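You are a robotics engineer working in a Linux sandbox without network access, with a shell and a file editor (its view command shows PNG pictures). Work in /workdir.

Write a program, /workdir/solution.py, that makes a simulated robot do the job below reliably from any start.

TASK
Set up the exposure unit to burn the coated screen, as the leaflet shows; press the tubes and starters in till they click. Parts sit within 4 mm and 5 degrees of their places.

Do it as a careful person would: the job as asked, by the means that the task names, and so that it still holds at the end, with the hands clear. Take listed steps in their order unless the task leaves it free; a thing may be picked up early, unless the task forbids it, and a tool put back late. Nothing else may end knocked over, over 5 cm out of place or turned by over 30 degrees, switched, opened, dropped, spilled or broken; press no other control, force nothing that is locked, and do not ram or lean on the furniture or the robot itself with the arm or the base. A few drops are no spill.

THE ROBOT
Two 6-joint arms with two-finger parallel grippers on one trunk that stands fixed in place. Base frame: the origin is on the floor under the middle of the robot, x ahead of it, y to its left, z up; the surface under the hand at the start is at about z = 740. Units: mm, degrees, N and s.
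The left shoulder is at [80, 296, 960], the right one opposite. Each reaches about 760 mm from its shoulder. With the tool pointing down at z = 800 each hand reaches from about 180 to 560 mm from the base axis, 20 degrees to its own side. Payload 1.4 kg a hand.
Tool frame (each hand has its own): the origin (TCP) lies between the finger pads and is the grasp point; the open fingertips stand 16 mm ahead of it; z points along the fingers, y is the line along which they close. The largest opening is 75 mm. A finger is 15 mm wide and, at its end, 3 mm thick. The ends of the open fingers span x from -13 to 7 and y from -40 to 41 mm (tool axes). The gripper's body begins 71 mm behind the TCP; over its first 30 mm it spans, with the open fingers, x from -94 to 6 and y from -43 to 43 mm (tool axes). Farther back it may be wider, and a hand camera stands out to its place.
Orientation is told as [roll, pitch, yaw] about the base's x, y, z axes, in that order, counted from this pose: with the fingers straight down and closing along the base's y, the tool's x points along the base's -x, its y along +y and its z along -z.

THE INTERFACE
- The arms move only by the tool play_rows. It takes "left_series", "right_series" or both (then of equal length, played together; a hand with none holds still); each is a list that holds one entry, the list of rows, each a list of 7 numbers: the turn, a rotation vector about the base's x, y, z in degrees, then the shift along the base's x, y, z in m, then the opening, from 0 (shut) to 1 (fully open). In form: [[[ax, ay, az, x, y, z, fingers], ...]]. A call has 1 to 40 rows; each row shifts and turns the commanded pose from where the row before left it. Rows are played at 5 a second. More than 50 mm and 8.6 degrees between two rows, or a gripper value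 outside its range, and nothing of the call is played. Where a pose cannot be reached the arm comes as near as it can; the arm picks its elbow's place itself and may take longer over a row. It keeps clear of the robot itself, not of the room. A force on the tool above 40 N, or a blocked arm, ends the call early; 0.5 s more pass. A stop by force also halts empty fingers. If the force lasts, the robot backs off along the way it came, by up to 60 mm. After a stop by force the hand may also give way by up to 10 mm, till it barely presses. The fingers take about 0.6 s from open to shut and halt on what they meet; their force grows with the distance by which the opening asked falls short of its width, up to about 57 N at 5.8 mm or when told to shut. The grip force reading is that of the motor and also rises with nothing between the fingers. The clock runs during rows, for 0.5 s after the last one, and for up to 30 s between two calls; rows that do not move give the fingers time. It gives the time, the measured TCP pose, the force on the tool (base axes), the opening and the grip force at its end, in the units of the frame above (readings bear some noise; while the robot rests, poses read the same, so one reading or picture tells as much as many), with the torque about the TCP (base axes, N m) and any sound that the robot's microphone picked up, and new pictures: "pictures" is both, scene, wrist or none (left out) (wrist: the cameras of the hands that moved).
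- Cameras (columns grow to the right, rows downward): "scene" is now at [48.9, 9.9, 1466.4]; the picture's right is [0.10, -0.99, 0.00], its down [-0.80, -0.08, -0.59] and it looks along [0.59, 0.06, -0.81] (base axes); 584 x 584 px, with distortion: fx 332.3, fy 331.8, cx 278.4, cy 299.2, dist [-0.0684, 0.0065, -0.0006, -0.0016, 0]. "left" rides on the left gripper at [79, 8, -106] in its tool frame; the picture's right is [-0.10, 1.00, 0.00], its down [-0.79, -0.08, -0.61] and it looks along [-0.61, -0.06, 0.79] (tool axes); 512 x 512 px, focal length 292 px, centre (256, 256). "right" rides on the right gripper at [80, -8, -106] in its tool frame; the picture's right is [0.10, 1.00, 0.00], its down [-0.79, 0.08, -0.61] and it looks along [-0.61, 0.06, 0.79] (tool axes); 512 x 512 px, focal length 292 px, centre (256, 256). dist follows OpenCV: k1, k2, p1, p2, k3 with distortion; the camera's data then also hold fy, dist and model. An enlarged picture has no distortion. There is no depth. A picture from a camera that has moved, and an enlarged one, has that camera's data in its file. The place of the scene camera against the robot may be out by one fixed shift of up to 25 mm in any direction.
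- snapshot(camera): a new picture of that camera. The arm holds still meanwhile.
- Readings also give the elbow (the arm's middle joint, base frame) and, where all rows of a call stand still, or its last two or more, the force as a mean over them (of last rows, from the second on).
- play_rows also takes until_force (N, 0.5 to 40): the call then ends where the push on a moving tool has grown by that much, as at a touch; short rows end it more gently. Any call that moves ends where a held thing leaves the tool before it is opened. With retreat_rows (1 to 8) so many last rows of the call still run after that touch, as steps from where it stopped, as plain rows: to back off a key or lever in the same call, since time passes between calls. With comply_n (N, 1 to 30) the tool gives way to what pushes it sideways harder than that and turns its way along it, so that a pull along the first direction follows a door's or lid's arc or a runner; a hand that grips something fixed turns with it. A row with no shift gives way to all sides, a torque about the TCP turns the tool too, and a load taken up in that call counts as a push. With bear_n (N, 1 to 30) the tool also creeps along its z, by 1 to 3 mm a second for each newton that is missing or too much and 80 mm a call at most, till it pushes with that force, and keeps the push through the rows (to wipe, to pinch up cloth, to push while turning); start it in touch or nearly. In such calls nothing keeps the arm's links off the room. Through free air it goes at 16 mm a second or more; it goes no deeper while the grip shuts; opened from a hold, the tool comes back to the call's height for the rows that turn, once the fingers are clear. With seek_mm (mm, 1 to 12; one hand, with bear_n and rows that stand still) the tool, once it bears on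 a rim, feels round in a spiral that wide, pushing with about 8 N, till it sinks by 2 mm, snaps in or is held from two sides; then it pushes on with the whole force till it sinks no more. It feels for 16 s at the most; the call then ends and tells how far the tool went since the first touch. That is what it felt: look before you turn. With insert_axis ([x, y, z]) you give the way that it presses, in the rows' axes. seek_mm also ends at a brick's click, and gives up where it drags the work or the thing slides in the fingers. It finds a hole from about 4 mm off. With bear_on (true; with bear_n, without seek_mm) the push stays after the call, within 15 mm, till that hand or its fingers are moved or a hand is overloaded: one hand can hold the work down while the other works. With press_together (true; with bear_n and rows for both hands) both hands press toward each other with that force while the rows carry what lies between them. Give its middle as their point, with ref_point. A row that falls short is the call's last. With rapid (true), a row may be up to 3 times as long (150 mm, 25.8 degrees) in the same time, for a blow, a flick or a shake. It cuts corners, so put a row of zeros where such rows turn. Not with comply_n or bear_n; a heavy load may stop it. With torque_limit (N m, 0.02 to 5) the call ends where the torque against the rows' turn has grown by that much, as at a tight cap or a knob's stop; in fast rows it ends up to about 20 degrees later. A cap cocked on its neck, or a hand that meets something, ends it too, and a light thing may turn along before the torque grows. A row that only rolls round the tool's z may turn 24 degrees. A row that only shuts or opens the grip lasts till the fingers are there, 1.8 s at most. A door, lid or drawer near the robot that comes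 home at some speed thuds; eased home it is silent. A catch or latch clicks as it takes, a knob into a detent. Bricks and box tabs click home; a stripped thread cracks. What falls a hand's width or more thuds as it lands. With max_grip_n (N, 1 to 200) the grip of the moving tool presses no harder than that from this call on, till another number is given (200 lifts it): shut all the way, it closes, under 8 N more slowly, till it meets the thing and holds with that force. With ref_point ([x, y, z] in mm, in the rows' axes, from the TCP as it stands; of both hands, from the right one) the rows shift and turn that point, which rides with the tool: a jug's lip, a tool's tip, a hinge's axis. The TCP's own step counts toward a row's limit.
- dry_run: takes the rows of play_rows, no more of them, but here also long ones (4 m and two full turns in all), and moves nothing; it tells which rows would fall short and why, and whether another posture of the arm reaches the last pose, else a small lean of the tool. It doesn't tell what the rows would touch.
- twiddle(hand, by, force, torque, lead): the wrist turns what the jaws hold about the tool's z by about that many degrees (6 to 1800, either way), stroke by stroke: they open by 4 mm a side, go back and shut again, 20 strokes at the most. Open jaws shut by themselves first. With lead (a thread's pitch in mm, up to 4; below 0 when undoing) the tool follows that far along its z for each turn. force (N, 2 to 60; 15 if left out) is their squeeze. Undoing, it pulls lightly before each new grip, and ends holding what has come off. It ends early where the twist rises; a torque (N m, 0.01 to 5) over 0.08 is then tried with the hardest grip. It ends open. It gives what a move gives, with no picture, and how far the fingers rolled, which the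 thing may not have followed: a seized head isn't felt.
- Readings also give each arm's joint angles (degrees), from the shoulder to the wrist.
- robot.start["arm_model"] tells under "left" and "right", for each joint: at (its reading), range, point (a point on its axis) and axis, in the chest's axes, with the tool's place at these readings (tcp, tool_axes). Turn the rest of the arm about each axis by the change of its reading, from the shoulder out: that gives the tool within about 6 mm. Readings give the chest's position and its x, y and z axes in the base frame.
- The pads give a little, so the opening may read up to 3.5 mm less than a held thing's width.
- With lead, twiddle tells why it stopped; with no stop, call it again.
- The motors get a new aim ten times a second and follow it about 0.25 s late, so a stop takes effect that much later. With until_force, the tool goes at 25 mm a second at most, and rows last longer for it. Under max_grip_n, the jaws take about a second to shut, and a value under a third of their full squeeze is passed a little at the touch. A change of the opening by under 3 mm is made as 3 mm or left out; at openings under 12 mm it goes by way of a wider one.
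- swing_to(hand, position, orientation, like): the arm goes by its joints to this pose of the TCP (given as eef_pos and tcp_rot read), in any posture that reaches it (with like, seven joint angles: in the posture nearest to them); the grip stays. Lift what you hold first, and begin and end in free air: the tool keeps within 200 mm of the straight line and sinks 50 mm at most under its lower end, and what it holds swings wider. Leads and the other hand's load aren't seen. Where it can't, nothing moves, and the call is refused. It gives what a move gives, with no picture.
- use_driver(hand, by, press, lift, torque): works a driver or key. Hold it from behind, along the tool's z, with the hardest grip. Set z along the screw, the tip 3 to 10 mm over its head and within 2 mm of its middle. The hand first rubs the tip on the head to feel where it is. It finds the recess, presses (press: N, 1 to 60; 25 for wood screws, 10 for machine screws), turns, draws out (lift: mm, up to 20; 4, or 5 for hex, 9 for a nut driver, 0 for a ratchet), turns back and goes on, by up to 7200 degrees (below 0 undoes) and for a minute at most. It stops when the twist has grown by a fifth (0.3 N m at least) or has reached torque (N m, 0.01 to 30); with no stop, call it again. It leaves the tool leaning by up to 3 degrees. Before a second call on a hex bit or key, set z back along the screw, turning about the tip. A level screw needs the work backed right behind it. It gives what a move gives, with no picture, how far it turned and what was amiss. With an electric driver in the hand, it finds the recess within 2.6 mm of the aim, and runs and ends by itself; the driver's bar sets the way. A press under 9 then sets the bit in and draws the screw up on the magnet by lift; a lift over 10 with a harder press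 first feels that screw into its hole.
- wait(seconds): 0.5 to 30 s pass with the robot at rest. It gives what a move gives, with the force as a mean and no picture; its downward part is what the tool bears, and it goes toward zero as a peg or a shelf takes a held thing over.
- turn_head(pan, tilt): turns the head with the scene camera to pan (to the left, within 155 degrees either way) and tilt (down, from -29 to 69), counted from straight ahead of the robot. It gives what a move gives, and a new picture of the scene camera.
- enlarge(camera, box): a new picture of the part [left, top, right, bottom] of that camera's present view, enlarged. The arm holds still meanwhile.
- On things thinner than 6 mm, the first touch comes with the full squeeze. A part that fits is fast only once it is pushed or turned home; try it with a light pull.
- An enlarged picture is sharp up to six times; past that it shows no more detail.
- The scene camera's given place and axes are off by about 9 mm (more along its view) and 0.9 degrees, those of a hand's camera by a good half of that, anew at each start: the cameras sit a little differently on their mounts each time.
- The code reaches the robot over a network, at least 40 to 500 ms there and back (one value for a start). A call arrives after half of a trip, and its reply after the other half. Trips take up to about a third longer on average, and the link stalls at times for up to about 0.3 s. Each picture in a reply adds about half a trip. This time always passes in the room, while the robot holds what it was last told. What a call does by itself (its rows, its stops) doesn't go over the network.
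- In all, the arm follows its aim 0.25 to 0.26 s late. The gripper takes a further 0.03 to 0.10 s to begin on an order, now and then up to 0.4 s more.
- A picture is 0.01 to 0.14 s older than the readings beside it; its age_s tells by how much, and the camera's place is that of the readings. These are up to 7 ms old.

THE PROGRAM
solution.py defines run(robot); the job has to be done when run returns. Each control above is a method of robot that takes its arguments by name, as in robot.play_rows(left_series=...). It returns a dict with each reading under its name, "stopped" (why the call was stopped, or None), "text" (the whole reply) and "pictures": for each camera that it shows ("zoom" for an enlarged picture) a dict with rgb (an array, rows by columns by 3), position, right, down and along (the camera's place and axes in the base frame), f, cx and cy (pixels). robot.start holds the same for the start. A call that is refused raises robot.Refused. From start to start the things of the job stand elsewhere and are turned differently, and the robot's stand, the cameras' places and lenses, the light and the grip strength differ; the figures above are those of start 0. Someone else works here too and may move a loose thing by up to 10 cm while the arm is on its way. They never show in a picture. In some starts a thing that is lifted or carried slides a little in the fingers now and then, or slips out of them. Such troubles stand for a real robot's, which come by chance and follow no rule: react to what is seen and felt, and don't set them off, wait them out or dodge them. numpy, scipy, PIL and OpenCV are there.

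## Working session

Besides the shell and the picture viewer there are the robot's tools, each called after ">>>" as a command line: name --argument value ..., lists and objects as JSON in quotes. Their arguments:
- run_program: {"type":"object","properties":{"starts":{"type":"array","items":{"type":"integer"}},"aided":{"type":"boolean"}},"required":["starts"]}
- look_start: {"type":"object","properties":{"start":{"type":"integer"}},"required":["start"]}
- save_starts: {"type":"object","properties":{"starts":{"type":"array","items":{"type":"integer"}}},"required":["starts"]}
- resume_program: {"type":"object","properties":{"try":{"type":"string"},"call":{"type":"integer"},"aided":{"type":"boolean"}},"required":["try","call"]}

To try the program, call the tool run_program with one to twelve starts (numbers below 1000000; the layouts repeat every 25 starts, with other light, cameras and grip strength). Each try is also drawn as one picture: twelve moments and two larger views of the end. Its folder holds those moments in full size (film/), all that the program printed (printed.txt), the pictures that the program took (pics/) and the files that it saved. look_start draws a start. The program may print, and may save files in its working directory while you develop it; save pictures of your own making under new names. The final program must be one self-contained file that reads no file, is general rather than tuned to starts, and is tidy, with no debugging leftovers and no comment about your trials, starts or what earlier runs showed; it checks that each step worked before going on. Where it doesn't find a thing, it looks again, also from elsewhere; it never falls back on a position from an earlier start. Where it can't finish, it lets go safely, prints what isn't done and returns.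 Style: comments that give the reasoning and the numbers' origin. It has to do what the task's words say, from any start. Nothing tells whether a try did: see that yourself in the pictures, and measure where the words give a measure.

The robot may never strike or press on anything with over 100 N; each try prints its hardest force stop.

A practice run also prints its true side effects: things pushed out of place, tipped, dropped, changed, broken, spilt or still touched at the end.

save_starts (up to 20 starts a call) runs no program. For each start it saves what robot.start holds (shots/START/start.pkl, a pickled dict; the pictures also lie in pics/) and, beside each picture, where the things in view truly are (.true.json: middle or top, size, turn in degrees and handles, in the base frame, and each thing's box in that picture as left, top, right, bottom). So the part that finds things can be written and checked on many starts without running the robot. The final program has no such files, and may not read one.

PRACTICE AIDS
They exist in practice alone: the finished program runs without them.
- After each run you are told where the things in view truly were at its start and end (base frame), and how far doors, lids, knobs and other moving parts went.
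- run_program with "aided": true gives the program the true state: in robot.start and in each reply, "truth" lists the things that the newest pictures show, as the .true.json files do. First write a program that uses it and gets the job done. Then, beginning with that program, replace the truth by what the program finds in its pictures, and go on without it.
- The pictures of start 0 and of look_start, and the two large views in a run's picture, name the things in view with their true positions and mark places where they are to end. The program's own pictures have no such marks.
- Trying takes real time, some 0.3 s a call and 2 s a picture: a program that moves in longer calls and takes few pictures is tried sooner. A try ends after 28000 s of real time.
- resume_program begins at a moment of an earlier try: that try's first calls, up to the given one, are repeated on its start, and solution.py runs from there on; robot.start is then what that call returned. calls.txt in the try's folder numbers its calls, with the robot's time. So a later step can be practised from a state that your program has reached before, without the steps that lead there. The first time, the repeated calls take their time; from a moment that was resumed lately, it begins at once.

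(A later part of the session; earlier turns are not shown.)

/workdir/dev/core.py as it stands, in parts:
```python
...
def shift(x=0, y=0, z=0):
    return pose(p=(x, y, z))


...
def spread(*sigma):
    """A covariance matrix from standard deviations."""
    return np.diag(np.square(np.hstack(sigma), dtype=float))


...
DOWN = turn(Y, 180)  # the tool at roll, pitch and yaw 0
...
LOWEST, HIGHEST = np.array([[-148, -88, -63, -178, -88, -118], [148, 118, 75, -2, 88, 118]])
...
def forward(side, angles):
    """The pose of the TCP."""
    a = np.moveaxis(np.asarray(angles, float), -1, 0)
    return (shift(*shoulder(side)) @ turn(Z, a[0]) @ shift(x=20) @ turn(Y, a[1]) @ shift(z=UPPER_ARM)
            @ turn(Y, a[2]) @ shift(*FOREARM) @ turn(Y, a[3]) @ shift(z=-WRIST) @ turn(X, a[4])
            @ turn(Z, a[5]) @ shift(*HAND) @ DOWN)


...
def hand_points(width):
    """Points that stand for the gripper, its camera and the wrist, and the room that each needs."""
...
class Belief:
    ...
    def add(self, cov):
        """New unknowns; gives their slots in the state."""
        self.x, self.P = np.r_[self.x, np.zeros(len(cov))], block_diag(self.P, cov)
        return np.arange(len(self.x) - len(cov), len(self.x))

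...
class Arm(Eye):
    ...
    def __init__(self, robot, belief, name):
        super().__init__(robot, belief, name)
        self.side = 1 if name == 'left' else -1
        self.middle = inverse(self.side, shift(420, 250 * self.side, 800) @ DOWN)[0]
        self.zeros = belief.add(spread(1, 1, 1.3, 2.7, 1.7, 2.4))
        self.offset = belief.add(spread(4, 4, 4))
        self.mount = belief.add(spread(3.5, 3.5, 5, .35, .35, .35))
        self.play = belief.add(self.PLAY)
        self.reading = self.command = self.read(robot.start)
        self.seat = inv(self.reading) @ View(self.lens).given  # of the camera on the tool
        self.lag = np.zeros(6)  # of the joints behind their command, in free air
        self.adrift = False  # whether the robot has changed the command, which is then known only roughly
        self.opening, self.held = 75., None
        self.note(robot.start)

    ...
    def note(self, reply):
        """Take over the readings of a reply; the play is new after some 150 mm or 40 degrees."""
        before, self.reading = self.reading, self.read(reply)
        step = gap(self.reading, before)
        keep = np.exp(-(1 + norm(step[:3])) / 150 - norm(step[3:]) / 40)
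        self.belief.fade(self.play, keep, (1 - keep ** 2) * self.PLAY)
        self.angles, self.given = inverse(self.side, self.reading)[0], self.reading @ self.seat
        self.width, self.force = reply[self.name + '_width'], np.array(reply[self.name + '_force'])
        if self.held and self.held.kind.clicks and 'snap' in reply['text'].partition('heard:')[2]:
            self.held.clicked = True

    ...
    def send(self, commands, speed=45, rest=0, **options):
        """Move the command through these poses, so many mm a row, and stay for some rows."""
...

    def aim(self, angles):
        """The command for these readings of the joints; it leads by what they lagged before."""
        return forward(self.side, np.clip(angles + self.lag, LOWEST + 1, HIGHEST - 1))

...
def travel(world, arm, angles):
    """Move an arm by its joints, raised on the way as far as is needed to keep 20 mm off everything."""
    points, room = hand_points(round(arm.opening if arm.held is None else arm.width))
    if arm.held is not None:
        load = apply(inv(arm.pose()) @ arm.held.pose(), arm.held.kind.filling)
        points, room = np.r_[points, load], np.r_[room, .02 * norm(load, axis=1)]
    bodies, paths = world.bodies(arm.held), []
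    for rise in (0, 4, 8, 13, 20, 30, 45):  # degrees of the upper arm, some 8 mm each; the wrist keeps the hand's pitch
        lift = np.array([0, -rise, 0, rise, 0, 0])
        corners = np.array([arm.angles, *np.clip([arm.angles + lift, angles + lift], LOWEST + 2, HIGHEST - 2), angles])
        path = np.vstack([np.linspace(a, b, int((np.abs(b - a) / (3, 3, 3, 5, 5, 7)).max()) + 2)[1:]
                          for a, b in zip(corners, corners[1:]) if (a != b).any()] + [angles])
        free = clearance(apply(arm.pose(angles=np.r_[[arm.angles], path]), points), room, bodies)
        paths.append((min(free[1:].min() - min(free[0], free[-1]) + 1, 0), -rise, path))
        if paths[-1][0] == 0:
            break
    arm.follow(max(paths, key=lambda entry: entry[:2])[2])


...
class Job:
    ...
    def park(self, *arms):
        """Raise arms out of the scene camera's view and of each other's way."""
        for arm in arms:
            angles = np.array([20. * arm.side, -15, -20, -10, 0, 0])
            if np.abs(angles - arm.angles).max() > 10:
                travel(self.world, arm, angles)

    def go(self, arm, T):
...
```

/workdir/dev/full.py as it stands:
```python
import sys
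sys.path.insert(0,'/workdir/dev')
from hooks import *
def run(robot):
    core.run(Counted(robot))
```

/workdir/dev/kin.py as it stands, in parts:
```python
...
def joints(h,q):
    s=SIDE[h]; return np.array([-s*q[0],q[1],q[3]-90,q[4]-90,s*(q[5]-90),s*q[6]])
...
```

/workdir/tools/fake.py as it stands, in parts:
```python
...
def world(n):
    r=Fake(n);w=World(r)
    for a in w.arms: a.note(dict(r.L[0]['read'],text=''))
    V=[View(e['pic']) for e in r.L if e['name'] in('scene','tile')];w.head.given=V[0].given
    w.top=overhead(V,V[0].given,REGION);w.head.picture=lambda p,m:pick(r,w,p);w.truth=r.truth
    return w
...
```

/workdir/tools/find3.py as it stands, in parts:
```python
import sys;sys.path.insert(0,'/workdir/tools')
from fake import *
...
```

```bash
cd /workdir && cat src/70_world.py && cat dev/hooks.py && cat tools/ed.py
```

```text
# ------------------------------------------------------------------------------------------------
# The world as the robot knows it, and the looks that keep it up to date.
# ------------------------------------------------------------------------------------------------

REGION = (200, 900, -720, 720)  # x and y of the table, as far as the arms reach and a little more
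MAYBE = .4  # the least score of a fit in the very place where a thing is expected


def sure(model):
    """The score that chance does not reach. True fits get 0.6 to 0.95, but 0.5 for the case under its glass."""
    return .45 if model.radius > 120 else .55


def near_box(points, reach, low, high):
    """Which of the points (3, n) are within their reach of a box."""
    i = np.flatnonzero(points[2] - reach < high[2])
    for k in range(3):
        i = i[np.abs(points[k, i] - (low[k] + high[k]) / 2) < reach[i] + (high[k] - low[k]) / 2]
    return i


def clearance(points, room, bodies, limit=20):
    """The least distance, up to the limit, from each set of points (..., k, 3) to the table and the bodies."""
    flat, room = np.ascontiguousarray(points.reshape(-1, 3).T), np.broadcast_to(room, points.shape[:-1]).ravel()
    free = np.minimum(flat[2] - TABLE, room + limit)
    low, high = flat.min(1, initial=1e4) - 70, flat.max(1, initial=-1e4) + 70
    for model, T in bodies:
        corners = apply(T, model.corners)
        if (corners.max(0) > low).all() and (corners.min(0) < high).all():
            near = near_box(flat, free.clip(0), corners.min(0), corners.max(0))
            local, nearest = T[:3, :3].T @ (flat[:, near] - T[:3, 3:]), free[near]
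            for (planes, _, _), box in zip(model.solids if len(near) else (), model.boxes):
                i = near_box(local, nearest.clip(0), *box)
                nearest[i] = np.minimum(nearest[i], (planes[:, :3] @ local[:, i] + planes[:, 3:]).max(0))
            free[near] = nearest
    return (free - room).reshape(points.shape[:-1]).min(-1)


class World:
    def __init__(self, robot):
        self.belief = Belief()
        self.head = Head(robot, self.belief)
        self.arms = [Arm(robot, self.belief, name) for name in ('left', 'right')]
        self.case, self.leaflet = Thing(self.belief, CASE), Thing(self.belief, LEAFLET)
        self.boards = [Thing(self.belief, BOARD), Thing(self.belief, LAMP_BOARD)]
        self.parts = [Thing(self.belief, kind) for kind, count in PARTS.items() for _ in range(count)]
        self.edge, self.random = REGION[0], np.random.default_rng(0)

    def things(self, *without):
        """All that has been found and not been lost since."""
        return [thing for thing in (self.case, self.leaflet, *self.boards, *self.parts) if thing.known() and thing not in without]

    def lost(self):
        return [thing for thing in (self.case, *self.parts) if thing.lost]

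    def bodies(self, *without):
        """Models and poses of all that the hands must keep clear of.

        That includes what is too far out to be looked at: a wall may stand from 300 mm beyond the
        middle of the left board, and laundry lies beyond the right one and the parts around it.
        """
        bodies = [(thing.model, thing.pose()) for thing in self.things(*without)] + [(DECK, LEVEL)]
        if not self.boards[0].lost:
            left, right = (board.pose()[1, 3] for board in self.boards)
            right = min([right - 270] + [thing.pose()[1, 3] - 55 for thing in self.things() if not thing.carrier])
            bodies += [(WALL, shift(y=left + 300)), (LAUNDRY, shift(y=right))]
        return bodies

    def around(self, eye, view, thing):
        """What may hide the thing or lie behind it, in the camera's frame. Boards are wood like the table."""
        to_camera = inv(eye.camera(view))
        bodies = [(other.model, other.pose()) for other in self.things(thing, *self.boards)]
        bodies += [(hand_model(round(arm.width)), arm.pose()) for arm in self.arms]
        return [(model, to_camera @ T) for model, T in bodies]

    def expect(self, eye, view, thing):
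        return self.belief.expect(lambda x: inv(eye.correction(x) @ view.given) @ thing.pose(x))

    def learn(self, eye, view, thing, fit):
        """The filter trusts a fit only as far as the model is true (0.15 mm) and edges are sharp (half a pixel)."""
        M, slopes = self.expect(eye, view, thing)
        distance = norm(M[:3, 3])
        error = np.hypot(.15, .5 * distance / view.f)
        noise = spread([error] * 3, [np.degrees(1.5 * error / thing.model.radius)] * 3)
        noise[:3, :3] += np.outer(M[:3, 3], M[:3, 3]) * (error / thing.model.radius) ** 2
        measured = slopes, noise, fit.info, fit.pull + fit.info @ gap(fit.M, M)
        if self.belief.surprise(*measured) > 20:  # more than the robot's errors explain, so the thing has moved
            if fit.score < sure(thing.model):
                return False
            thing.doubt(thing.freedom())
        self.belief.learn(*measured)
        return True

    def look(self, eye, *things):
        """Measure things in one picture, and tell for each whether it was seen.

        Only the last one may have moved. The others are what it goes into, and it often hides them
        so far that a wide search would slide them along the one edge that is left.
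        """
        view = eye.picture(np.vstack([apply(thing.pose(), thing.model.corners) for thing in things]), 15)
        return [self.measure(eye, view, thing, thing is things[-1]) for thing in things]

    def measure(self, eye, view, thing, wide):
        """Fit a thing where it should be and, unless that is plainly right, where it may have got to."""
        M, slopes = self.expect(eye, view, thing)
        cov = 2 * slopes @ self.belief.P @ slopes.T + spread([.7] * 6)
        others = self.around(eye, view, thing)
        fit = locate(view, thing.model, M, cov, others)
        if wide and fit.score < .8:
            wider = locate(view, thing.model, M, cov + turned(thing.freedom(), eye.camera()[:3, :3].T), others)
            if wider.score > max(fit.score + .03, sure(thing.model)):
                fit = wider
        if fit.score < (sure(thing.model) if np.trace(cov[:2, :2]) > 50 else MAYBE) or fit.count < 25:  # chance needs room
            return False
        return self.learn(eye, view, thing, fit)

    def calibrate_camera(self, arm):
        """Find where the hand's camera sits on the tool, from the fingertips in its picture."""
        view = arm.picture(apply(arm.pose(), block(-25, 7, -45, 45, -28, TIP)), 10)
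        M, slopes = self.belief.expect(lambda x: inv(arm.correction(x) @ view.given) @ arm.pose(x))
        model = fingertips(round(arm.width, 1))
        fit = locate(view, model, M, 2 * slopes @ self.belief.P @ slopes.T)
        if fit.score > sure(model):
            self.belief.learn(slopes, spread(.3, .3, .5, .3, .3, .3), fit.info, fit.pull + fit.info @ gap(fit.M, M))

    def overview(self, pan, tilt):
        """An overhead view of the table, from the scene camera's picture and eight enlargements."""
        views = [self.head.face(pan, tilt)]
        xs, ys = np.linspace(*REGION[:2], 3), np.linspace(*REGION[2:], 5)
        for x, y in itertools.product(range(2), range(4)):
            views.append(self.head.picture(block(*xs[x:x + 2], *ys[y:y + 2], TABLE, TABLE + 1), 15))
        return overhead(views, self.head.camera(), REGION)

    def survey(self, eye, top):
        """Search an overhead view for all that is not yet found or has been lost."""
        for effort in (1, 2):
            self.find(eye, top, CASE, effort)
        if self.case.lost:
            return
        if self.leaflet.lost and eye is self.head and (M := white_leaflet(top, self.uncovered(eye, top))) is not None:
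            self.pin(eye, top, self.leaflet, M)
        for kind in PARTS:
            if kind is TUBE and self.boards[0].lost:
                self.find_boards(eye, top)
            for effort in (1, 2, 3):
                self.find(eye, top, kind, effort)

    def laden_case(self):
        """The model of the case together with all that has been put in."""
        things = [self.case] + [part for part in self.parts if isinstance(part.carrier, Thing)]
        return Model([solid for thing in things for solid in placed(thing.model.source, inv(self.case.pose()) @ thing.pose())])

    def find(self, eye, top, kind, effort):
        """Search for the lost things of one kind; those not found stay lost.

        Effort 1 is for things that lie level, on the table or 9 mm higher on a board; 2 for those that
        lean across a board's edge, small ones by 25 degrees; 3 for what has fallen into or on the case.
        """
        fixed, fallen = kind is CASE, effort == 3
        lost = [thing for thing in self.lost() if thing.kind is kind and (thing.lifted or not fallen)]
        if not lost:
            return
        model = self.laden_case() if fixed and self.case.base is not None else kind.model
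        height, depth, lean = ((0, .1, .05) if fixed else (25 if kind.clicks else 70, 20, 20) if fallen
                               else (7, 5, 550 / model.radius))
        tilts = np.r_[[LEVEL], turn(Y, (-lean, lean)), turn(X, (-lean, lean))][:(1, 5 - 2 * kind.round, 5)[effort - 1]]
        rests = shift(z=TABLE + height) @ yawed(kind.rests, np.clip(1100 / model.radius, 4, 20), tilts)
        camera, possible = eye.camera(top), self.on_case if fallen else self.on_table
        candidates = (M for M in scan(top, model, rests, [(BACKDROP, LEVEL)] * fallen) if possible(kind, camera, M))
        candidates = list(itertools.islice(candidates, 3 + 2 * len(lost) + 7 * fallen))
        if kind in (CASE, GLASS):  # little tells their backs from their fronts
            candidates += [M @ HALF_TURN[1] for M in candidates[:2]]
        cov = effort * spread(5, 5, 10, lean / 3 + 1, lean / 3 + 1, 5)

        def fit_in(view, M):
            fit = locate(view, model, inv(view.given) @ top.given @ M, turned(cov, eye.camera(view)[:3, :3].T),
                         self.around(eye, view, None), 2 if effort == 1 else 8)
            whole = len(view.samples(model, fit.M, (), 5)[0]) + 1
            fit.score *= min(1, 2 * fit.count / whole)  # what is mostly hidden fits too easily
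            return fit

        for fit, rest in sorted(((fit_in(top, M), camera @ M) for M in candidates), key=lambda entry: -entry[0].score):
            if not lost or fit.score < MAYBE or not possible(kind, eye.camera(top), fit.M):
                continue
            view = eye.picture(apply(eye.camera(top) @ fit.M, model.corners), 12)
            fit = fit_in(view, fit.M)
            if fit.score > (.72 if effort == 1 else sure(model)):  # a poorer fit may be that of a thing that leans
                thing = lost.pop()
                thing.put(nudge(rest, gap(eye.camera(view) @ fit.M, rest) * LEVEL_STEP),
                          spread(100, 100, depth, lean / 2, lean / 2, 20))
                self.learn(eye, view, thing, fit)
                if not fixed:  # from afar, a small flaw of the model looks like a large change of distance
                    thing.doubt(spread(3, 3, 5, 2, 2, 1) * (1 + 3 * fallen))

    def on_table(self, kind, camera, M):
        """Whether a thing seen at M would be on the table, not in another's place and not on the leaflet."""
        T = camera @ M
        for other in self.things(self.leaflet, *self.boards):
            local = apply(inv(other.pose()) @ T, kind.core)
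            if ((local > other.model.corners.min(0) - 10 * Z) & (local < other.model.corners.max(0))).all(1).any():
                return False
        rays = unit(apply(inv(camera), T[:3, 3] + block(-20, 20, -20, 20, 0, 0)))  # even its rim passes for a tube
        paper = [] if self.leaflet.lost else [(self.leaflet.model, inv(camera) @ self.leaflet.pose())]
        return T[0, 3] > self.edge - 10 and np.isinf(cast(paper, rays)[0]).all()

    def on_case(self, kind, camera, M):
        """Whether a thing seen at M would be at the case, and is not one of its kind that is known to be there."""
        rays = unit(apply(M, kind.core))
        for other in self.things():
            if other.kind is kind and np.isfinite(cast([(kind.model, inv(camera) @ other.pose())], rays)[0]).mean() > .5:
                return False
        return (np.abs((inv(self.case.pose()) @ camera @ M)[:2, 3]) < np.add((114, 90), kind.model.radius)).all()

    def uncovered(self, eye, top):
        """A map of an overhead view: 0 where known things are, and 1 elsewhere."""
        free = np.ones(top.rgb.shape[:2], np.uint8)
        for thing in self.things():
            pixels = top.pixel(apply(inv(eye.camera(top)) @ thing.pose(), thing.model.corners))
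            cv2.fillConvexPoly(free, cv2.convexHull(np.int32(pixels)), 0)
        return free

    def find_boards(self, eye, top):
        """Find the boards, and from them the table's edge, which is 215 mm before their middles."""
        for board, M in zip(self.boards, grained_boards(top, self.uncovered(eye, top))):
            fit = locate(top, board.model, M, spread(6, 6, 3, .3, .3, 1.5), self.around(eye, top, board), 6)
            self.pin(eye, top, board, fit.M)
        self.edge = np.mean([board.pose()[0, 3] for board in self.boards]) - 215

    def pin(self, eye, top, thing, M):
        """Put a roughly modelled thing on the table by its direction and yaw alone.

        That tells nothing about the camera, but lets the thing move along when the camera is corrected.
        """
        T, ray = eye.camera(top) @ M, unit(M[:3, 3])
        thing.put(shift(*T[:2, 3], TABLE) @ turn(Z, heading(T[:3, 0])), spread(300, 300, .1, .05, .05, 30))
        info = block_diag(np.eye(3) - np.outer(ray, ray), spread(0, 0, 1))
        expected, slopes = self.expect(eye, top, thing)
        self.belief.learn(slopes, spread(3, 3, 3, 1, 1, 1), info, info @ gap(M, expected))
"""debug hooks: logs to log.txt, overlays to ov/, checkpoints to ck_*.pkl"""
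from dbg import *
import core,os,builtins,io,traceback
LOG=open('log.txt','w',buffering=1);os.makedirs('ov',exist_ok=True)
def log(*a): builtins.print(*a,file=LOG)
DUMP=('pad','film','screen','glass');N=[0];last={};CALLS=[0];DATA=[]
class Counted:
    def __init__(s,r): s._r=r;s.start=r.start;s.Refused=r.Refused
    def __getattr__(s,n):
        f=getattr(s._r,n)
        def g(**k):
            CALLS[0]+=1;r=f(**k);last['r']=r
            if r.get('truth'): last['truth']=r['truth']
            return r
        return g
_loc=core.locate
def loc(view,model,M,cov,others=(),starts=3):
    f=_loc(view,model,M,cov,others,starts);last.setdefault('fits',[]).append((view,model,M,f,others));return f
core.locate=loc
def sd(th):
    _,S=th.belief.expect(th.pose);return np.sqrt(np.diag(S@th.belief.P@S.T))
_m=World.measure
def measure(w,eye,view,thing,*a,**k):
    last['fits']=[];before=thing.pose();r=_m(w,eye,view,thing,*a,**k)
    view,model,M,f,others=max(last['fits'],key=lambda e:e[3].score);last.setdefault('drawn',[]).append((model,f.M,others,thing.kind.name,f.score));last['view']=view
    if thing.kind.name in DUMP and r and eye.name!='scene':
        os.makedirs('fits',exist_ok=True);ok,png=cv2.imencode('.png',view.rgb)
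        ident=lambda m:next((k for k,v in SHARED.items() if v is m),None) or ('hand',float(2*m.solids[0][2][:,1].min()+.6))
        pickle.dump(dict(png=png,f=view.f,centre=view.centre,given=view.given,M=f.M,score=f.score,held=isinstance(thing.carrier,Arm),others=[(ident(m),T) for m,T in others]),open(f'fits/{N[0]+1:03d}_{thing.kind.name}.pkl','wb'))
    log(f'  look{N[0]+1}',eye.name,thing.kind.name,r,'sc',[round(float(e[3].score),2) for e in last['fits']],'n',f.count,'innov',turn6(gap(f.M,M),eye.camera()),'moved',gap(thing.pose(),before).round(1))
    return r
World.measure=measure
_look=World.look
def look(w,*a,**k):
    last['drawn']=[];r=_look(w,*a,**k);N[0]+=1;D=last['drawn']
    Image.fromarray(draw(last['view'],[d[:3] for d in D],text=f'{N[0]} '+' '.join('%s %.2f'%(d[3][:4],d[4]) for d in D))).save(f'ov/{N[0]:03d}.jpg',quality=88)
    return r
def turn6(g,T): return np.r_[T[:3,:3]@g[:3],T[:3,:3]@g[3:]].round(1)
World.look=look
_cal=World.calibrate_camera
def cal(w,arm):
    last['fits']=[];r=_cal(w,arm);log('  fingers',arm.name,round(last['fits'][0][3].score,2),w.belief.x[arm.mount]);return r
World.calibrate_camera=cal
_note=Arm.note
def note(arm,r):
    _note(arm,r)
    if 'r' not in last: return
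    snd=[l for l in r['text'].splitlines() if not l.startswith(('t:','left_','right_','chest','head','left joints','right joints','stops so far'))]
    log('   ',arm.name[0],'c%d t%.0f'%(CALLS[0],r['t']),'at',arm.reading[:3,3].round(1),'lag',gap(arm.command,arm.reading)[:3].round(1),(inverse(arm.side,arm.command)[0]-arm.angles).round(1),'sp%.0f'%inverse(arm.side,arm.reading)[1],'F',arm.force.round(0),'w',arm.width,*snd)
Arm.note=note
_push=Arm.push
def push(arm,T,f):
    try: _push(arm,T,f)
    finally: log('       push',f,'miss',gap(T,arm.pose()).round(1))
Arm.push=push
_disp=core.displacement
def disp(*a):
    r=_disp(*a);log('       displacement %.1f'%r,*a[3:]);return r
core.displacement=disp
_find=World.find
def find(w,eye,top,kind,effort):
    L=[t for t in (w.case,w.leaflet,*w.parts) if t.kind is kind and t.lost];last['fits']=[];_find(w,eye,top,kind,effort)
    if L: log('  find',eye.name,kind.name,effort,[None if t.lost else t.pose()[:3,3].round() for t in L],[round(float(e[3].score),2) for e in last['fits']])
World.find=find
_survey=World.survey
def survey(w,eye,top):
    _survey(w,eye,top);N[0]+=1;cam=inv(eye.camera(top));log('  survey picture',N[0])
    Image.fromarray(draw(top,[(t.model,cam@t.pose(),[]) for t in w.things()])).save(f'ov/{N[0]:03d}.jpg',quality=88)
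World.survey=survey
_move=Arm.move
def move(arm,T,*a,**k):
    _move(arm,T,*a,**k);log('       miss',gap(T,arm.pose()).round(1))
Arm.move=move
def traced(cls,name):
    f=getattr(cls,name)
    def g(*a,**k):
        show=lambda v:v.kind.name if isinstance(v,Thing) else v.name if isinstance(v,(Eye,Kind)) else 'Leg(%s %.1f last=%s lean %.0f)'%(v.arm.name,v.cost,v.last,angle_between((v.target@v.hold)[:3,2],-Z)) if isinstance(v,Leg) else '%.1f'%v if isinstance(v,float) else str(v) if isinstance(v,(int,str,bool,np.bool_,type(None))) else '.'
        log('>>',name,*map(show,a[1:]),'c%d'%CALLS[0],time.strftime('%H:%M:%S'))
        try: r=f(*a,**k)
        except Exception as e: log('!!',name,repr(e),'' if isinstance(e,Trouble) else traceback.format_exc());raise
        log('<<',name,show(r));return r
    setattr(cls,name,g)
for n,f in list(vars(Job).items()):
    if callable(f) and n not in('__init__','go','park','watch','attempt','work','search'): traced(Job,n)
_press=Job.press
def press(job,T):
    r=_press(job,T);th=job.leg.thing;P=th.pose();g=gap(P,T@inv(job.leg.arm.pose())@P);R=job.world.case.pose()[:3,:3].T
    log('       home',th.kind.name,r,np.r_[R@g[:3],R@g[3:]].round(1));return r
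Job.press=press
_att=Job.attempt
def attempt(job,action,*a):
    if not job.leg: checkpoint(job)
    return _att(job,action,*a)
Job.attempt=attempt
NAMES=dict(glass='plate',film='positive')
def truth(robot,kind,near):
    r=robot.snapshot(camera='scene');C=[t for t in r.get('truth',[]) if t['name'].endswith(NAMES.get(kind.name,kind.name))]
    return min(C,key=lambda t:norm(np.array(t['centre'])-near)) if C else None
def snap(robot,cam,name,w=None,point=None,size=80):
    if point is None: im=robot.snapshot(camera=cam)['pictures'][cam]['rgb']
    else: im=w.head.picture(np.array([point]),size).rgb
    N[0]+=1;Image.fromarray((255*(im/255.)**.75).astype(np.uint8)).save(f'ov/{N[0]:03d}.jpg',quality=88);log('  pic',N[0],name)
SHARED={k:v for k,v in vars(core).items() if isinstance(v,Kind)};SHARED.update({k+'.model':v.model for k,v in list(SHARED.items())})
def checkpoint(job,base=0):
    class P(pickle.Pickler):
        def persistent_id(s,o): return 'robot' if isinstance(o,Counted) else 'troubles' if o is job.troubles else next((k for k,v in SHARED.items() if v is o),None) if isinstance(o,(Kind,Model)) else None
    P(open(f'ck_{CALLS[0]}.pkl','wb')).dump(job);log('CHECKPOINT',CALLS[0])
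def restore(robot,path):
    class U(pickle.Unpickler):
        def persistent_load(s,k): return robot if k=='robot' else (Trouble,robot.Refused,np.linalg.LinAlgError) if k=='troubles' else SHARED[k]
    CALLS[0]=int(path.split('_')[-1][:-4]);return U(open(path,'rb')).load()

def resume(robot,path):
    robot=Counted(robot);job=restore(robot,path)
    try:
        if not job.seated: job.attempt(job.prepare)
        while len(job.seated)<len(STEPS): job.attempt(job.advance)
    except Trouble as t: print('Giving up',t)
    job.attempt(job.rest);print('seated',len(job.seated))
def sub(f,a,b):
    f='/workdir/'+f;s=open(f).read();assert s.count(a)==1,(f,s.count(a),a);open(f,'w').write(s.replace(a,b))
def between(f,a,z,b):
    f='/workdir/'+f;s=open(f).read();assert s.count(a)==1,(f,s.count(a),a);i=s.index(a);j=s.index(z,i) if z else len(s);open(f,'w').write(s[:i]+b+s[j:])
```

```bash
cd /workdir && rm -rf /tmp/src_042 && cp -r src /tmp/src_042 && cat > /tmp/e.py <<'EOF'
import sys;sys.path.insert(0,"/workdir/tools");from ed import *
sub('src/60_robot.py','''        self.zeros = belief.add(spread(1, 1, 1.3''','''        self.parked = np.array([20. * self.side, -15, -20, -10, 0, 0])  # out of the scene camera's view and the other's way
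        self.zeros = belief.add(spread(1, 1, 1.3''')
sub('src/60_robot.py','''        self.width, self.force = reply''','''        self.astray = np.abs(np.multiply(reply[self.name + '_joint angles'][:2], (-self.side, 1)) - self.angles[:2]).max() > 5
        self.width, self.force = reply''')
sub('src/60_robot.py','''    def aim(self, angles):''','''    def unwind(self):
        """Park by the joints. No rows lead back from a posture that is astray: elbow down, or reaching backward."""
        T = forward(self.side, self.parked)
        angles = Rotation.from_matrix(T[:3, :3] @ DOWN[:3, :3]).as_euler('xyz', degrees=True)
        self.note(self.robot.swing_to(hand=self.name, position=T[:3, 3].tolist(), orientation=angles.tolist(),
                                      like=[-20, -15, 0, 70, 80, 90, 0]))
        self.command, self.adrift = T, False

    def aim(self, angles):''')
sub('src/80_planning.py','''    points, room = hand_points(round(arm.opening if''','''    if arm.astray:
        arm.unwind()
    points, room = hand_points(round(arm.opening if''')
sub('src/80_planning.py','''        lift = np.array([0, -rise, 0, rise, 0, 0])
        corners = np.array([arm.angles, *np.clip([arm.angles + lift, angles + lift], LOWEST + 2, HIGHEST - 2), angles])
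''','''        # Leaning back farther than when parked, it would bring the wrist over the shoulder, where the arm locks.
        raised = [end + np.clip(end[1] - arm.parked[1], 0, rise) * np.array([0, -1, 0, 1, 0, 0]) for end in (arm.angles, angles)]
        corners = np.array([arm.angles, *np.clip(raised, LOWEST + 2, HIGHEST - 2), angles])
''')
sub('src/90_job.py','''        """Raise arms out of the scene camera's view and of each other's way."""
        for arm in arms:
            angles = np.array([20. * arm.side, -15, -20, -10, 0, 0])
            if np.abs(angles - arm.angles).max() > 10:
                travel(self.world, arm, angles)
''','''        for arm in arms:
            if np.abs(arm.parked - arm.angles).max() > 10:
                travel(self.world, arm, arm.parked)
''')
EOF
python /tmp/e.py && python tools/build.py && cat > solution.py <<'EOF'
import sys;sys.path.insert(0,'/workdir/dev')
from core import *
def show(r):
    print([l for l in r['text'].split('\n') if l.startswith(('right_eef','right_tcp','right_joint','right hand','right joints','t:'))], r['stopped'])
class R:
    def __init__(s,r):
        s._r=r;s.start=dict(r.start);s.Refused=r.Refused
        s.start['pictures']={k:r.snapshot(camera=k)['pictures'][k] for k in('scene','left','right')}
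    def __getattr__(s,n):
        def g(**k):
            r=getattr(s._r,n)(**k);print(n);show(r);return r
        return g
def run(robot):
    job=Job(R(robot));a=job.world.arms[1]
    print([x.astray for x in job.world.arms])
    job.park(a);print(a.astray,a.angles.round(1))
    travel(job.world,a,np.array([-10.,30,-10,-30,0,0]));print(a.angles.round(1),a.lag.round(1))
    # provoke a stretched arm and see what comes of it
    try: a.send([shift(x=200)@a.command],20)
    except Trouble as t: print(t,a.astray,a.angles.round(1))
    try: a.send([shift(x=30,z=-30)@a.command],20)
    except Trouble as t: print(t,a.astray,a.angles.round(1))
    job.park(a);print(a.astray,a.angles.round(1),a.lag.round(1))
EOF
```

```text
1950 lines
```

>>> resume_program --try "042_start61" --call 396

```text
start 61: the program ran to its end; ended at 835 s after 11 calls; force stops 0; side effects: none; picture: runs/045_start61/film.png
truly, at the start (base frame, mm): exposure case middle [627.0, -7.0, 772.0], turned -180.0 degrees; glass plate middle [652.0, 316.0, 764.0], turned -90.0 degrees; film positive middle [650.0, -243.0, 755.0], turned -96.0 degrees; coated screen middle [453.0, 454.0, 759.0], turned -76.0 degrees; pressure pad middle [651.0, -419.0, 772.0], turned -127.0 degrees; steel weight middle [487.0, 327.0, 767.0], turned -177.0 degrees; steel weight middle [421.0, 200.0, 767.0], turned -97.0 degrees; lamp tube middle [436.0, -247.0, 761.0], turned -90.0 degrees; lamp starter middle [443.0, -399.0, 759.0], turned 75.0 degrees; lamp tube middle [485.0, -208.0, 760.0], turned -83.0 degrees; lamp starter middle [393.0, -438.0, 755.0], turned 168.0 degrees; lamp tube middle [532.0, -246.0, 761.0], turned -90.0 degrees; lamp starter middle [480.0, -358.0, 759.0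], turned 90.0 degrees; lamp board middle [577.0, -311.0, 750.0], turned -90.0 degrees; glass board middle [577.0, 317.0, 744.0], turned -90.0 degrees
truly, at the end (base frame, mm): exposure case middle [557.0, 33.0, 772.0], turned 163.0 degrees; glass plate middle [652.0, 316.0, 764.0], turned -90.0 degrees; film positive middle [649.0, -243.0, 755.0], turned -96.0 degrees; coated screen middle [453.0, 454.0, 759.0], turned -76.0 degrees; pressure pad middle [650.0, -419.0, 772.0], turned -127.0 degrees; steel weight middle [487.0, 327.0, 767.0], turned -177.0 degrees; steel weight middle [421.0, 200.0, 767.0], turned -97.0 degrees; lamp tube middle [435.0, -247.0, 761.0], turned -90.0 degrees; lamp starter middle [443.0, -399.0, 759.0], turned 75.0 degrees; lamp tube middle [485.0, -208.0, 760.0], turned -83.0 degrees; lamp starter middle [393.0, -438.0, 755.0], turned 164.0 degrees; lamp tube middle [501.0, 241.0, 757.0], turned -120.0 degrees; lamp starter middle [480.0, -358.0, 759.0], turned 90.0 degrees
rue_]
swing_to
['t: 817.9', 'right_eef_pos: [303.0, -388.0, 1202.1]', 'right_tcp_rot: [0.0, -44.6, -21.2]', 'right_joint angles: [-19.3, -14.6, 0.0, 70.0, 80.0, 91.4, 1.4]'] None
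play_rows
['t: 819.2', 'right_eef_pos: [301.3, -388.2, 1203.6]', 'right_tcp_rot: [-1.1, -44.9, -19.8]', 'right_joint angles: [-19.2, -14.9, 0.0, 70.0, 80.0, 91.5, 0.4]', "right joints allow a turn about the tool's z of: [120.0, -120.0]"] None
False [-19.1 -14.9 -20.1  -9.9  -1.6  -0.5]
play_rows
['t: 823.1', 'right_eef_pos: [456.4, -373.4, 919.4]', 'right_tcp_rot: [1.2, -10.2, -10.4]', 'right_joint angles: [-11.0, 30.2, 0.0, 79.2, 60.4, 88.7, -0.6]', "right joints allow a turn about the tool's z of: [120.0, -120.0]"] None
[-11.   30.2 -10.9 -29.5   1.3   0.6] [ 0.1 -0.4  1.  -0.6  0.3 -0.1]
play_rows
['t: 825.0', 'right_eef_pos: [545.1, -372.1, 912.1]', 'right_tcp_rot: [1.4, -8.7, -10.1]', 'right_joint angles: [-9.0, 66.7, 0.0, 15.9, 88.7, 88.7, 1.2]', 'right hand out of reach, approached as far as the arm can: row 6 (row 6: joint 4 at its end (1 is at the shoulder); short by 14.0 mm and 0.0 degrees)', "right joints allow a turn about the tool's z of: [120.0, -120.0]"] None
the right arm fell short False [ -9.   67.  -74.8  -0.9   1.2  -1.1]
play_rows
['t: 826.0', 'right_eef_pos: [556.0, -374.2, 918.0]', 'right_tcp_rot: [1.5, -11.9, -10.2]', 'right_joint angles: [-9.0, 66.1, 0.0, 15.4, 86.5, 88.7, 1.2]', 'right hand out of reach, approached as far as the arm can: row 1 (row 1: joint 4 at its end (1 is at the shoulder); short by 8.0 mm and 0.0 degrees)', "right joints allow a turn about the tool's z of: [120.0, -120.0]"] None
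the right arm fell short False [ -9.   65.7 -73.8  -3.9   1.3  -1.1]
play_rows
['t: 833.5', 'right_eef_pos: [301.3, -383.9, 1195.7]', 'right_tcp_rot: [0.7, -43.8, -20.5]', 'right_joint angles: [-19.1, -15.5, 0.0, 72.1, 79.6, 90.3, 1.0]', "right joints allow a turn about the tool's z of: [120.0, -130.0]"] None
play_rows
['t: 834.4', 'right_eef_pos: [301.3, -383.9, 1195.7]', 'right_tcp_rot: [0.6, -43.8, -20.5]', 'right_joint angles: [-19.1, -15.5, 0.0, 72.1, 79.6, 90.3, 1.0]', "right joints allow a turn about the tool's z of: [120.0, -130.0]"] None
play_rows
['t: 835.3', 'right_eef_pos: [299.5, -388.8, 1201.6]', 'right_tcp_rot: [0.1, -44.5, -20.3]', 'right_joint angles: [-20.5, -15.2, 0.0, 70.5, 80.2, 89.8, -0.1]', "right joints allow a turn about the tool's z of: [130.0, -120.0]"] None
False [-20.5 -15.1 -19.7  -9.8   0.2   0.1] [ 0.6 -0.3  0.7 -0.9  0.  -0.2]
```

```bash
cd /workdir && cp dev/full.py solution.py && cat tools/b.sh tools/show.sh
```

```text
#!/bin/bash
# compact brief: only legs with something unusual, or all with -a
cd /workdir; A=0; [ "$1" = -a ] && { A=1; shift; }
for r in "$@"; do for d in runs/${r}*; do python tools/brief.py $d | sed 's/ p6([^|]*p\([0-9]*\)([-0-9.]*) |/ ..p\1 |/' | awk -v A=$A 'A||/=====|!!|STOP|\?\]| d \(|S[0-9][0-9]|D[3-9]|THUD|p3[26]|a[0-9.]* .*p.* a[0-9]/' | cut -c1-${W:-260}; done; done
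#!/bin/bash
# show.sh run c0 c1
awk -v a=$2 -v b=$3 '{if(match($0,/ c[0-9]+ /)) c=substr($0,RSTART+2,RLENGTH-3)+0} c>=a&&c<=b{print}' runs/$1/log.txt | sed 's/  */ /g; s/; the commanded pose is now.*//' | cut -c1-${4:-200}
```

>>> run_program --starts '[61,86]'

```text
start 61: the program ran to its end; ended at 1913 s after 989 calls; force stops 0; side effects: none; picture: runs/046_start61/film.png
truly, at the start (base frame, mm): exposure case middle [627.0, -7.0, 772.0], turned -180.0 degrees; glass plate middle [652.0, 316.0, 764.0], turned -90.0 degrees; film positive middle [650.0, -243.0, 755.0], turned -96.0 degrees; coated screen middle [453.0, 454.0, 759.0], turned -76.0 degrees; pressure pad middle [651.0, -419.0, 772.0], turned -127.0 degrees; steel weight middle [487.0, 327.0, 767.0], turned -177.0 degrees; steel weight middle [421.0, 200.0, 767.0], turned -97.0 degrees; lamp tube middle [436.0, -247.0, 761.0], turned -90.0 degrees; lamp starter middle [443.0, -399.0, 759.0], turned 75.0 degrees; lamp tube middle [485.0, -208.0, 760.0], turned -83.0 degrees; lamp starter middle [393.0, -438.0, 755.0], turned 168.0 degrees; lamp tube middle [532.0, -246.0, 761.0], turned -90.0 degrees; lamp starter middle [480.0, -358.0, 759.0], turned 90.0 degrees; lamp board middle [577.0, -311.0, 750.0], turned -90.0 degrees; glass board middle [577.0, 317.0, 744.0], turned -90.0 degrees
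truly, at the end (base frame, mm): exposure case middle [561.0, 30.0, 772.0], turned 163.0 degrees; glass plate middle [652.0, 316.0, 764.0], turned -90.0 degrees; film positive middle [650.0, -243.0, 755.0], turned -96.0 degrees; coated screen middle [453.0, 454.0, 759.0], turned -76.0 degrees; pressure pad middle [651.0, -419.0, 772.0], turned -127.0 degrees; steel weight middle [487.0, 327.0, 767.0], turned -177.0 degrees; steel weight middle [421.0, 200.0, 767.0], turned -97.0 degrees; lamp tube middle [436.0, -247.0, 761.0], turned -90.0 degrees; lamp starter middle [443.0, -399.0, 759.0], turned 75.0 degrees; lamp tube middle [485.0, -208.0, 760.0], turned -83.0 degrees; lamp starter middle [393.0, -438.0, 755.0], turned 167.0 degrees; lamp tube middle [596.0, 66.0, 768.0], turned 163.0 degrees; lamp starter middle [480.0, -358.0, 759.0], turned 90.0 degrees
Trying again: no tube can be found
Trying again: no tube can be found
Trying again: no tube can be found
Trying again: no tube can be found
Trying again: no tube can be found
Trying again: no tube can be found
Trying again: no tube can be found
Trying again: no tube can be found
Giving up: it went wrong too often
Not put in: tube, tube, starter, starter, starter, glass, film, screen, pad, weight, weight

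start 86: the program ran to its end; ended at 1673 s after 839 calls; force stops 0; side effects: none; picture: runs/046_start86/film.png
truly, at the start (base frame, mm): exposure case middle [627.0, -7.0, 772.0], turned -180.0 degrees; glass plate middle [652.0, 316.0, 764.0], turned -90.0 degrees; film positive middle [650.0, -243.0, 755.0], turned -96.0 degrees; coated screen middle [453.0, 454.0, 759.0], turned -76.0 degrees; pressure pad middle [651.0, -419.0, 772.0], turned -127.0 degrees; steel weight middle [487.0, 327.0, 767.0], turned -177.0 degrees; steel weight middle [421.0, 200.0, 767.0], turned -97.0 degrees; lamp tube middle [436.0, -247.0, 761.0], turned -90.0 degrees; lamp starter middle [443.0, -399.0, 759.0], turned 75.0 degrees; lamp tube middle [485.0, -208.0, 760.0], turned -83.0 degrees; lamp starter middle [393.0, -438.0, 755.0], turned 168.0 degrees; lamp tube middle [532.0, -246.0, 761.0], turned -90.0 degrees; lamp starter middle [480.0, -358.0, 759.0], turned 90.0 degrees; glass board middle [577.0, 317.0, 744.0], turned -90.0 degrees; lamp board middle [577.0, -311.0, 750.0], turned -90.0 degrees
truly, at the end (base frame, mm): exposure case middle [546.0, 8.0, 772.0], turned 153.0 degrees; glass plate middle [652.0, 316.0, 764.0], turned -90.0 degrees; film positive middle [655.0, -244.0, 755.0], turned -97.0 degrees; coated screen middle [453.0, 454.0, 759.0], turned -76.0 degrees; pressure pad middle [653.0, -420.0, 772.0], turned -128.0 degrees; steel weight middle [487.0, 327.0, 767.0], turned -177.0 degrees; steel weight middle [421.0, 200.0, 767.0], turned -97.0 degrees; lamp tube middle [415.0, -239.0, 759.0], turned -124.0 degrees; lamp starter middle [446.0, -398.0, 759.0], turned 74.0 degrees; lamp tube middle [491.0,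 -209.0, 760.0], turned -83.0 degrees; lamp starter middle [393.0, -437.0, 755.0], turned 148.0 degrees; lamp tube middle [586.0, 37.0, 768.0], turned 153.0 degrees; lamp starter middle [484.0, -357.0, 759.0], turned 90.0 degrees
Trying again: no tube can be found
Trying again: no tube can be found
Trying again: no tube can be found
Trying again: no tube can be found
Trying again: no tube can be found
Trying again: no tube can be found
Trying again: no tube can be found
Trying again: no tube can be found
Giving up: it went wrong too often
Not put in: tube, tube, starter, starter, starter, glass, film, screen, pad, weight, weight
```

```bash
cd /workdir && grep -n -E "find|survey" runs/046_start61/log.txt | head -40 | cut -c1-220; ls runs | grep -E "start(11|36|61)$"; ls runs/046_start61/ov | head -5
```

```text
9:  find scene case 1 [array([632., -19., 740.])] [0.81, 0.14, 0.13, 0.13, 0.16, 0.53, 0.13, 0.82]
10:  find scene glass 1 [array([657., 305., 750.])] [0.89, 0.17, 0.28, 0.15, 0.17, 0.76, 0.15, 0.9]
11:  find scene film 1 [array([ 656., -255.,  747.])] [0.85, 0.32, 0.12, 0.24, 0.24, 0.86]
12:  find scene screen 1 [array([459., 444., 747.])] [0.89, 0.89, 0.1, 0.12, 0.34, 0.92]
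13:  find scene pad 1 [array([ 657., -431.,  746.])] [0.88, 0.88, 0.54, 0.64, 0.28, 0.89]
14:  find scene tube 1 [None, None, None] [0.0, 0.26, 0.0, 0.36, 0.26, 0.17, 0.26, 0.25, 0.47, 0.45]
15:  find scene tube 2 [None, None, None] [0.3, 0.0, 0.27, 0.0, 0.36, 0.31, 0.34, 0.41, 0.24, 0.37]
16:  find scene tube 3 [None, None, None] []
17:  find scene starter 1 [None, None, None] [0.25, 0.28, 0.31, 0.32, 0.17, 0.32, 0.3, 0.3, 0.0]
18:  find scene starter 2 [None, None, None] [0.3, 0.23, 0.25, 0.25, 0.34, 0.35, 0.24, 0.0, 0.0]
19:  find scene starter 3 [None, None, None] []
20:  find scene weight 1 [array([428., 191., 763.]), array([494., 319., 764.])] [0.91, 0.93, 0.46, 0.6, 0.37, 0.28, 0.0, 0.94, 0.92]
21:  survey picture 1
59:  find scene tube 1 [None, None, None] [0.0, 0.0, 0.32, 0.28, 0.26, 0.44, 0.0, 0.35, 0.29, 0.48]
60:  find scene tube 2 [None, None, None] [0.3, 0.0, 0.0, 0.32, 0.16, 0.41, 0.49, 0.44, 0.43, 0.47, 0.34, 0.46, 0.53]
61:  find scene tube 3 [None, None, None] []
62:  find scene starter 1 [None, None, None] [0.0, 0.0, 0.0, 0.0, 0.16, 0.1, 0.15, 0.32, 0.16]
63:  find scene starter 2 [None, None, None] [0.0, 0.28, 0.28, 0.0, 0.34, 0.21, 0.34, 0.28, 0.27]
64:  find scene starter 3 [None, None, None] []
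65:  survey picture 12
66:  find scene tube 1 [None, None, None] [0.81, 0.0, 0.0, 0.64, 0.59, 0.19, 0.29, 0.34, 0.78]
67:  find scene tube 2 [None, None, None] [0.81, 0.26, 0.0, 0.81, 0.0, 0.53, 0.33, 0.3, 0.36]
68:  find scene tube 3 [None, None, None] []
69:  find scene starter 1 [None, None, None] [0.29, 0.27, 0.28, 0.16, 0.0, 0.2, 0.2, 0.0, 0.23]
70:  find scene starter 2 [None, None, None] [0.27, 0.31, 0.33, 0.37, 0.0, 0.25, 0.2, 0.29, 0.26]
71:  find scene starter 3 [None, None, None] []
72:  survey picture 13
74:  find left tube 1 [None, None, None] [0.0, 0.0, 0.02, 0.29, 0.0, 0.11]
75:  find left tube 2 [None, None, None] [0.0, 0.0, 0.38, 0.04, 0.03, 0.02, 0.0, 0.16, 0.0]
76:  find left tube 3 [None, None, None] []
77:  find left starter 1 [None, None, None] [0.0]
78:  find left starter 2 [None, None, None] [0.0, 0.17, 0.0, 0.0, 0.15]
79:  find left starter 3 [None, None, None] []
80:  survey picture 14
83:  find right tube 1 [None, None, None] [0.0, 0.0, 0.36, 0.0, 0.27]
84:  find right tube 2 [None, None, None] [0.58, 0.25, 0.56, 0.0, 0.04, 0.34, 0.36, 0.25, 0.36]
85:  find right tube 3 [None, None, None] []
86:  find right starter 1 [None, None, None] [0.36]
87:  find right starter 2 [None, None, None] [0.0, 0.12]
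88:  find right starter 3 [None, None, None] []
008_start11
025_start11
038_start36
039_start36
040_start36
041_start36
042_start61
043_start61
044_start61
045_start61
046_start61
001.jpg
002.jpg
003.jpg
004.jpg
005.jpg
```

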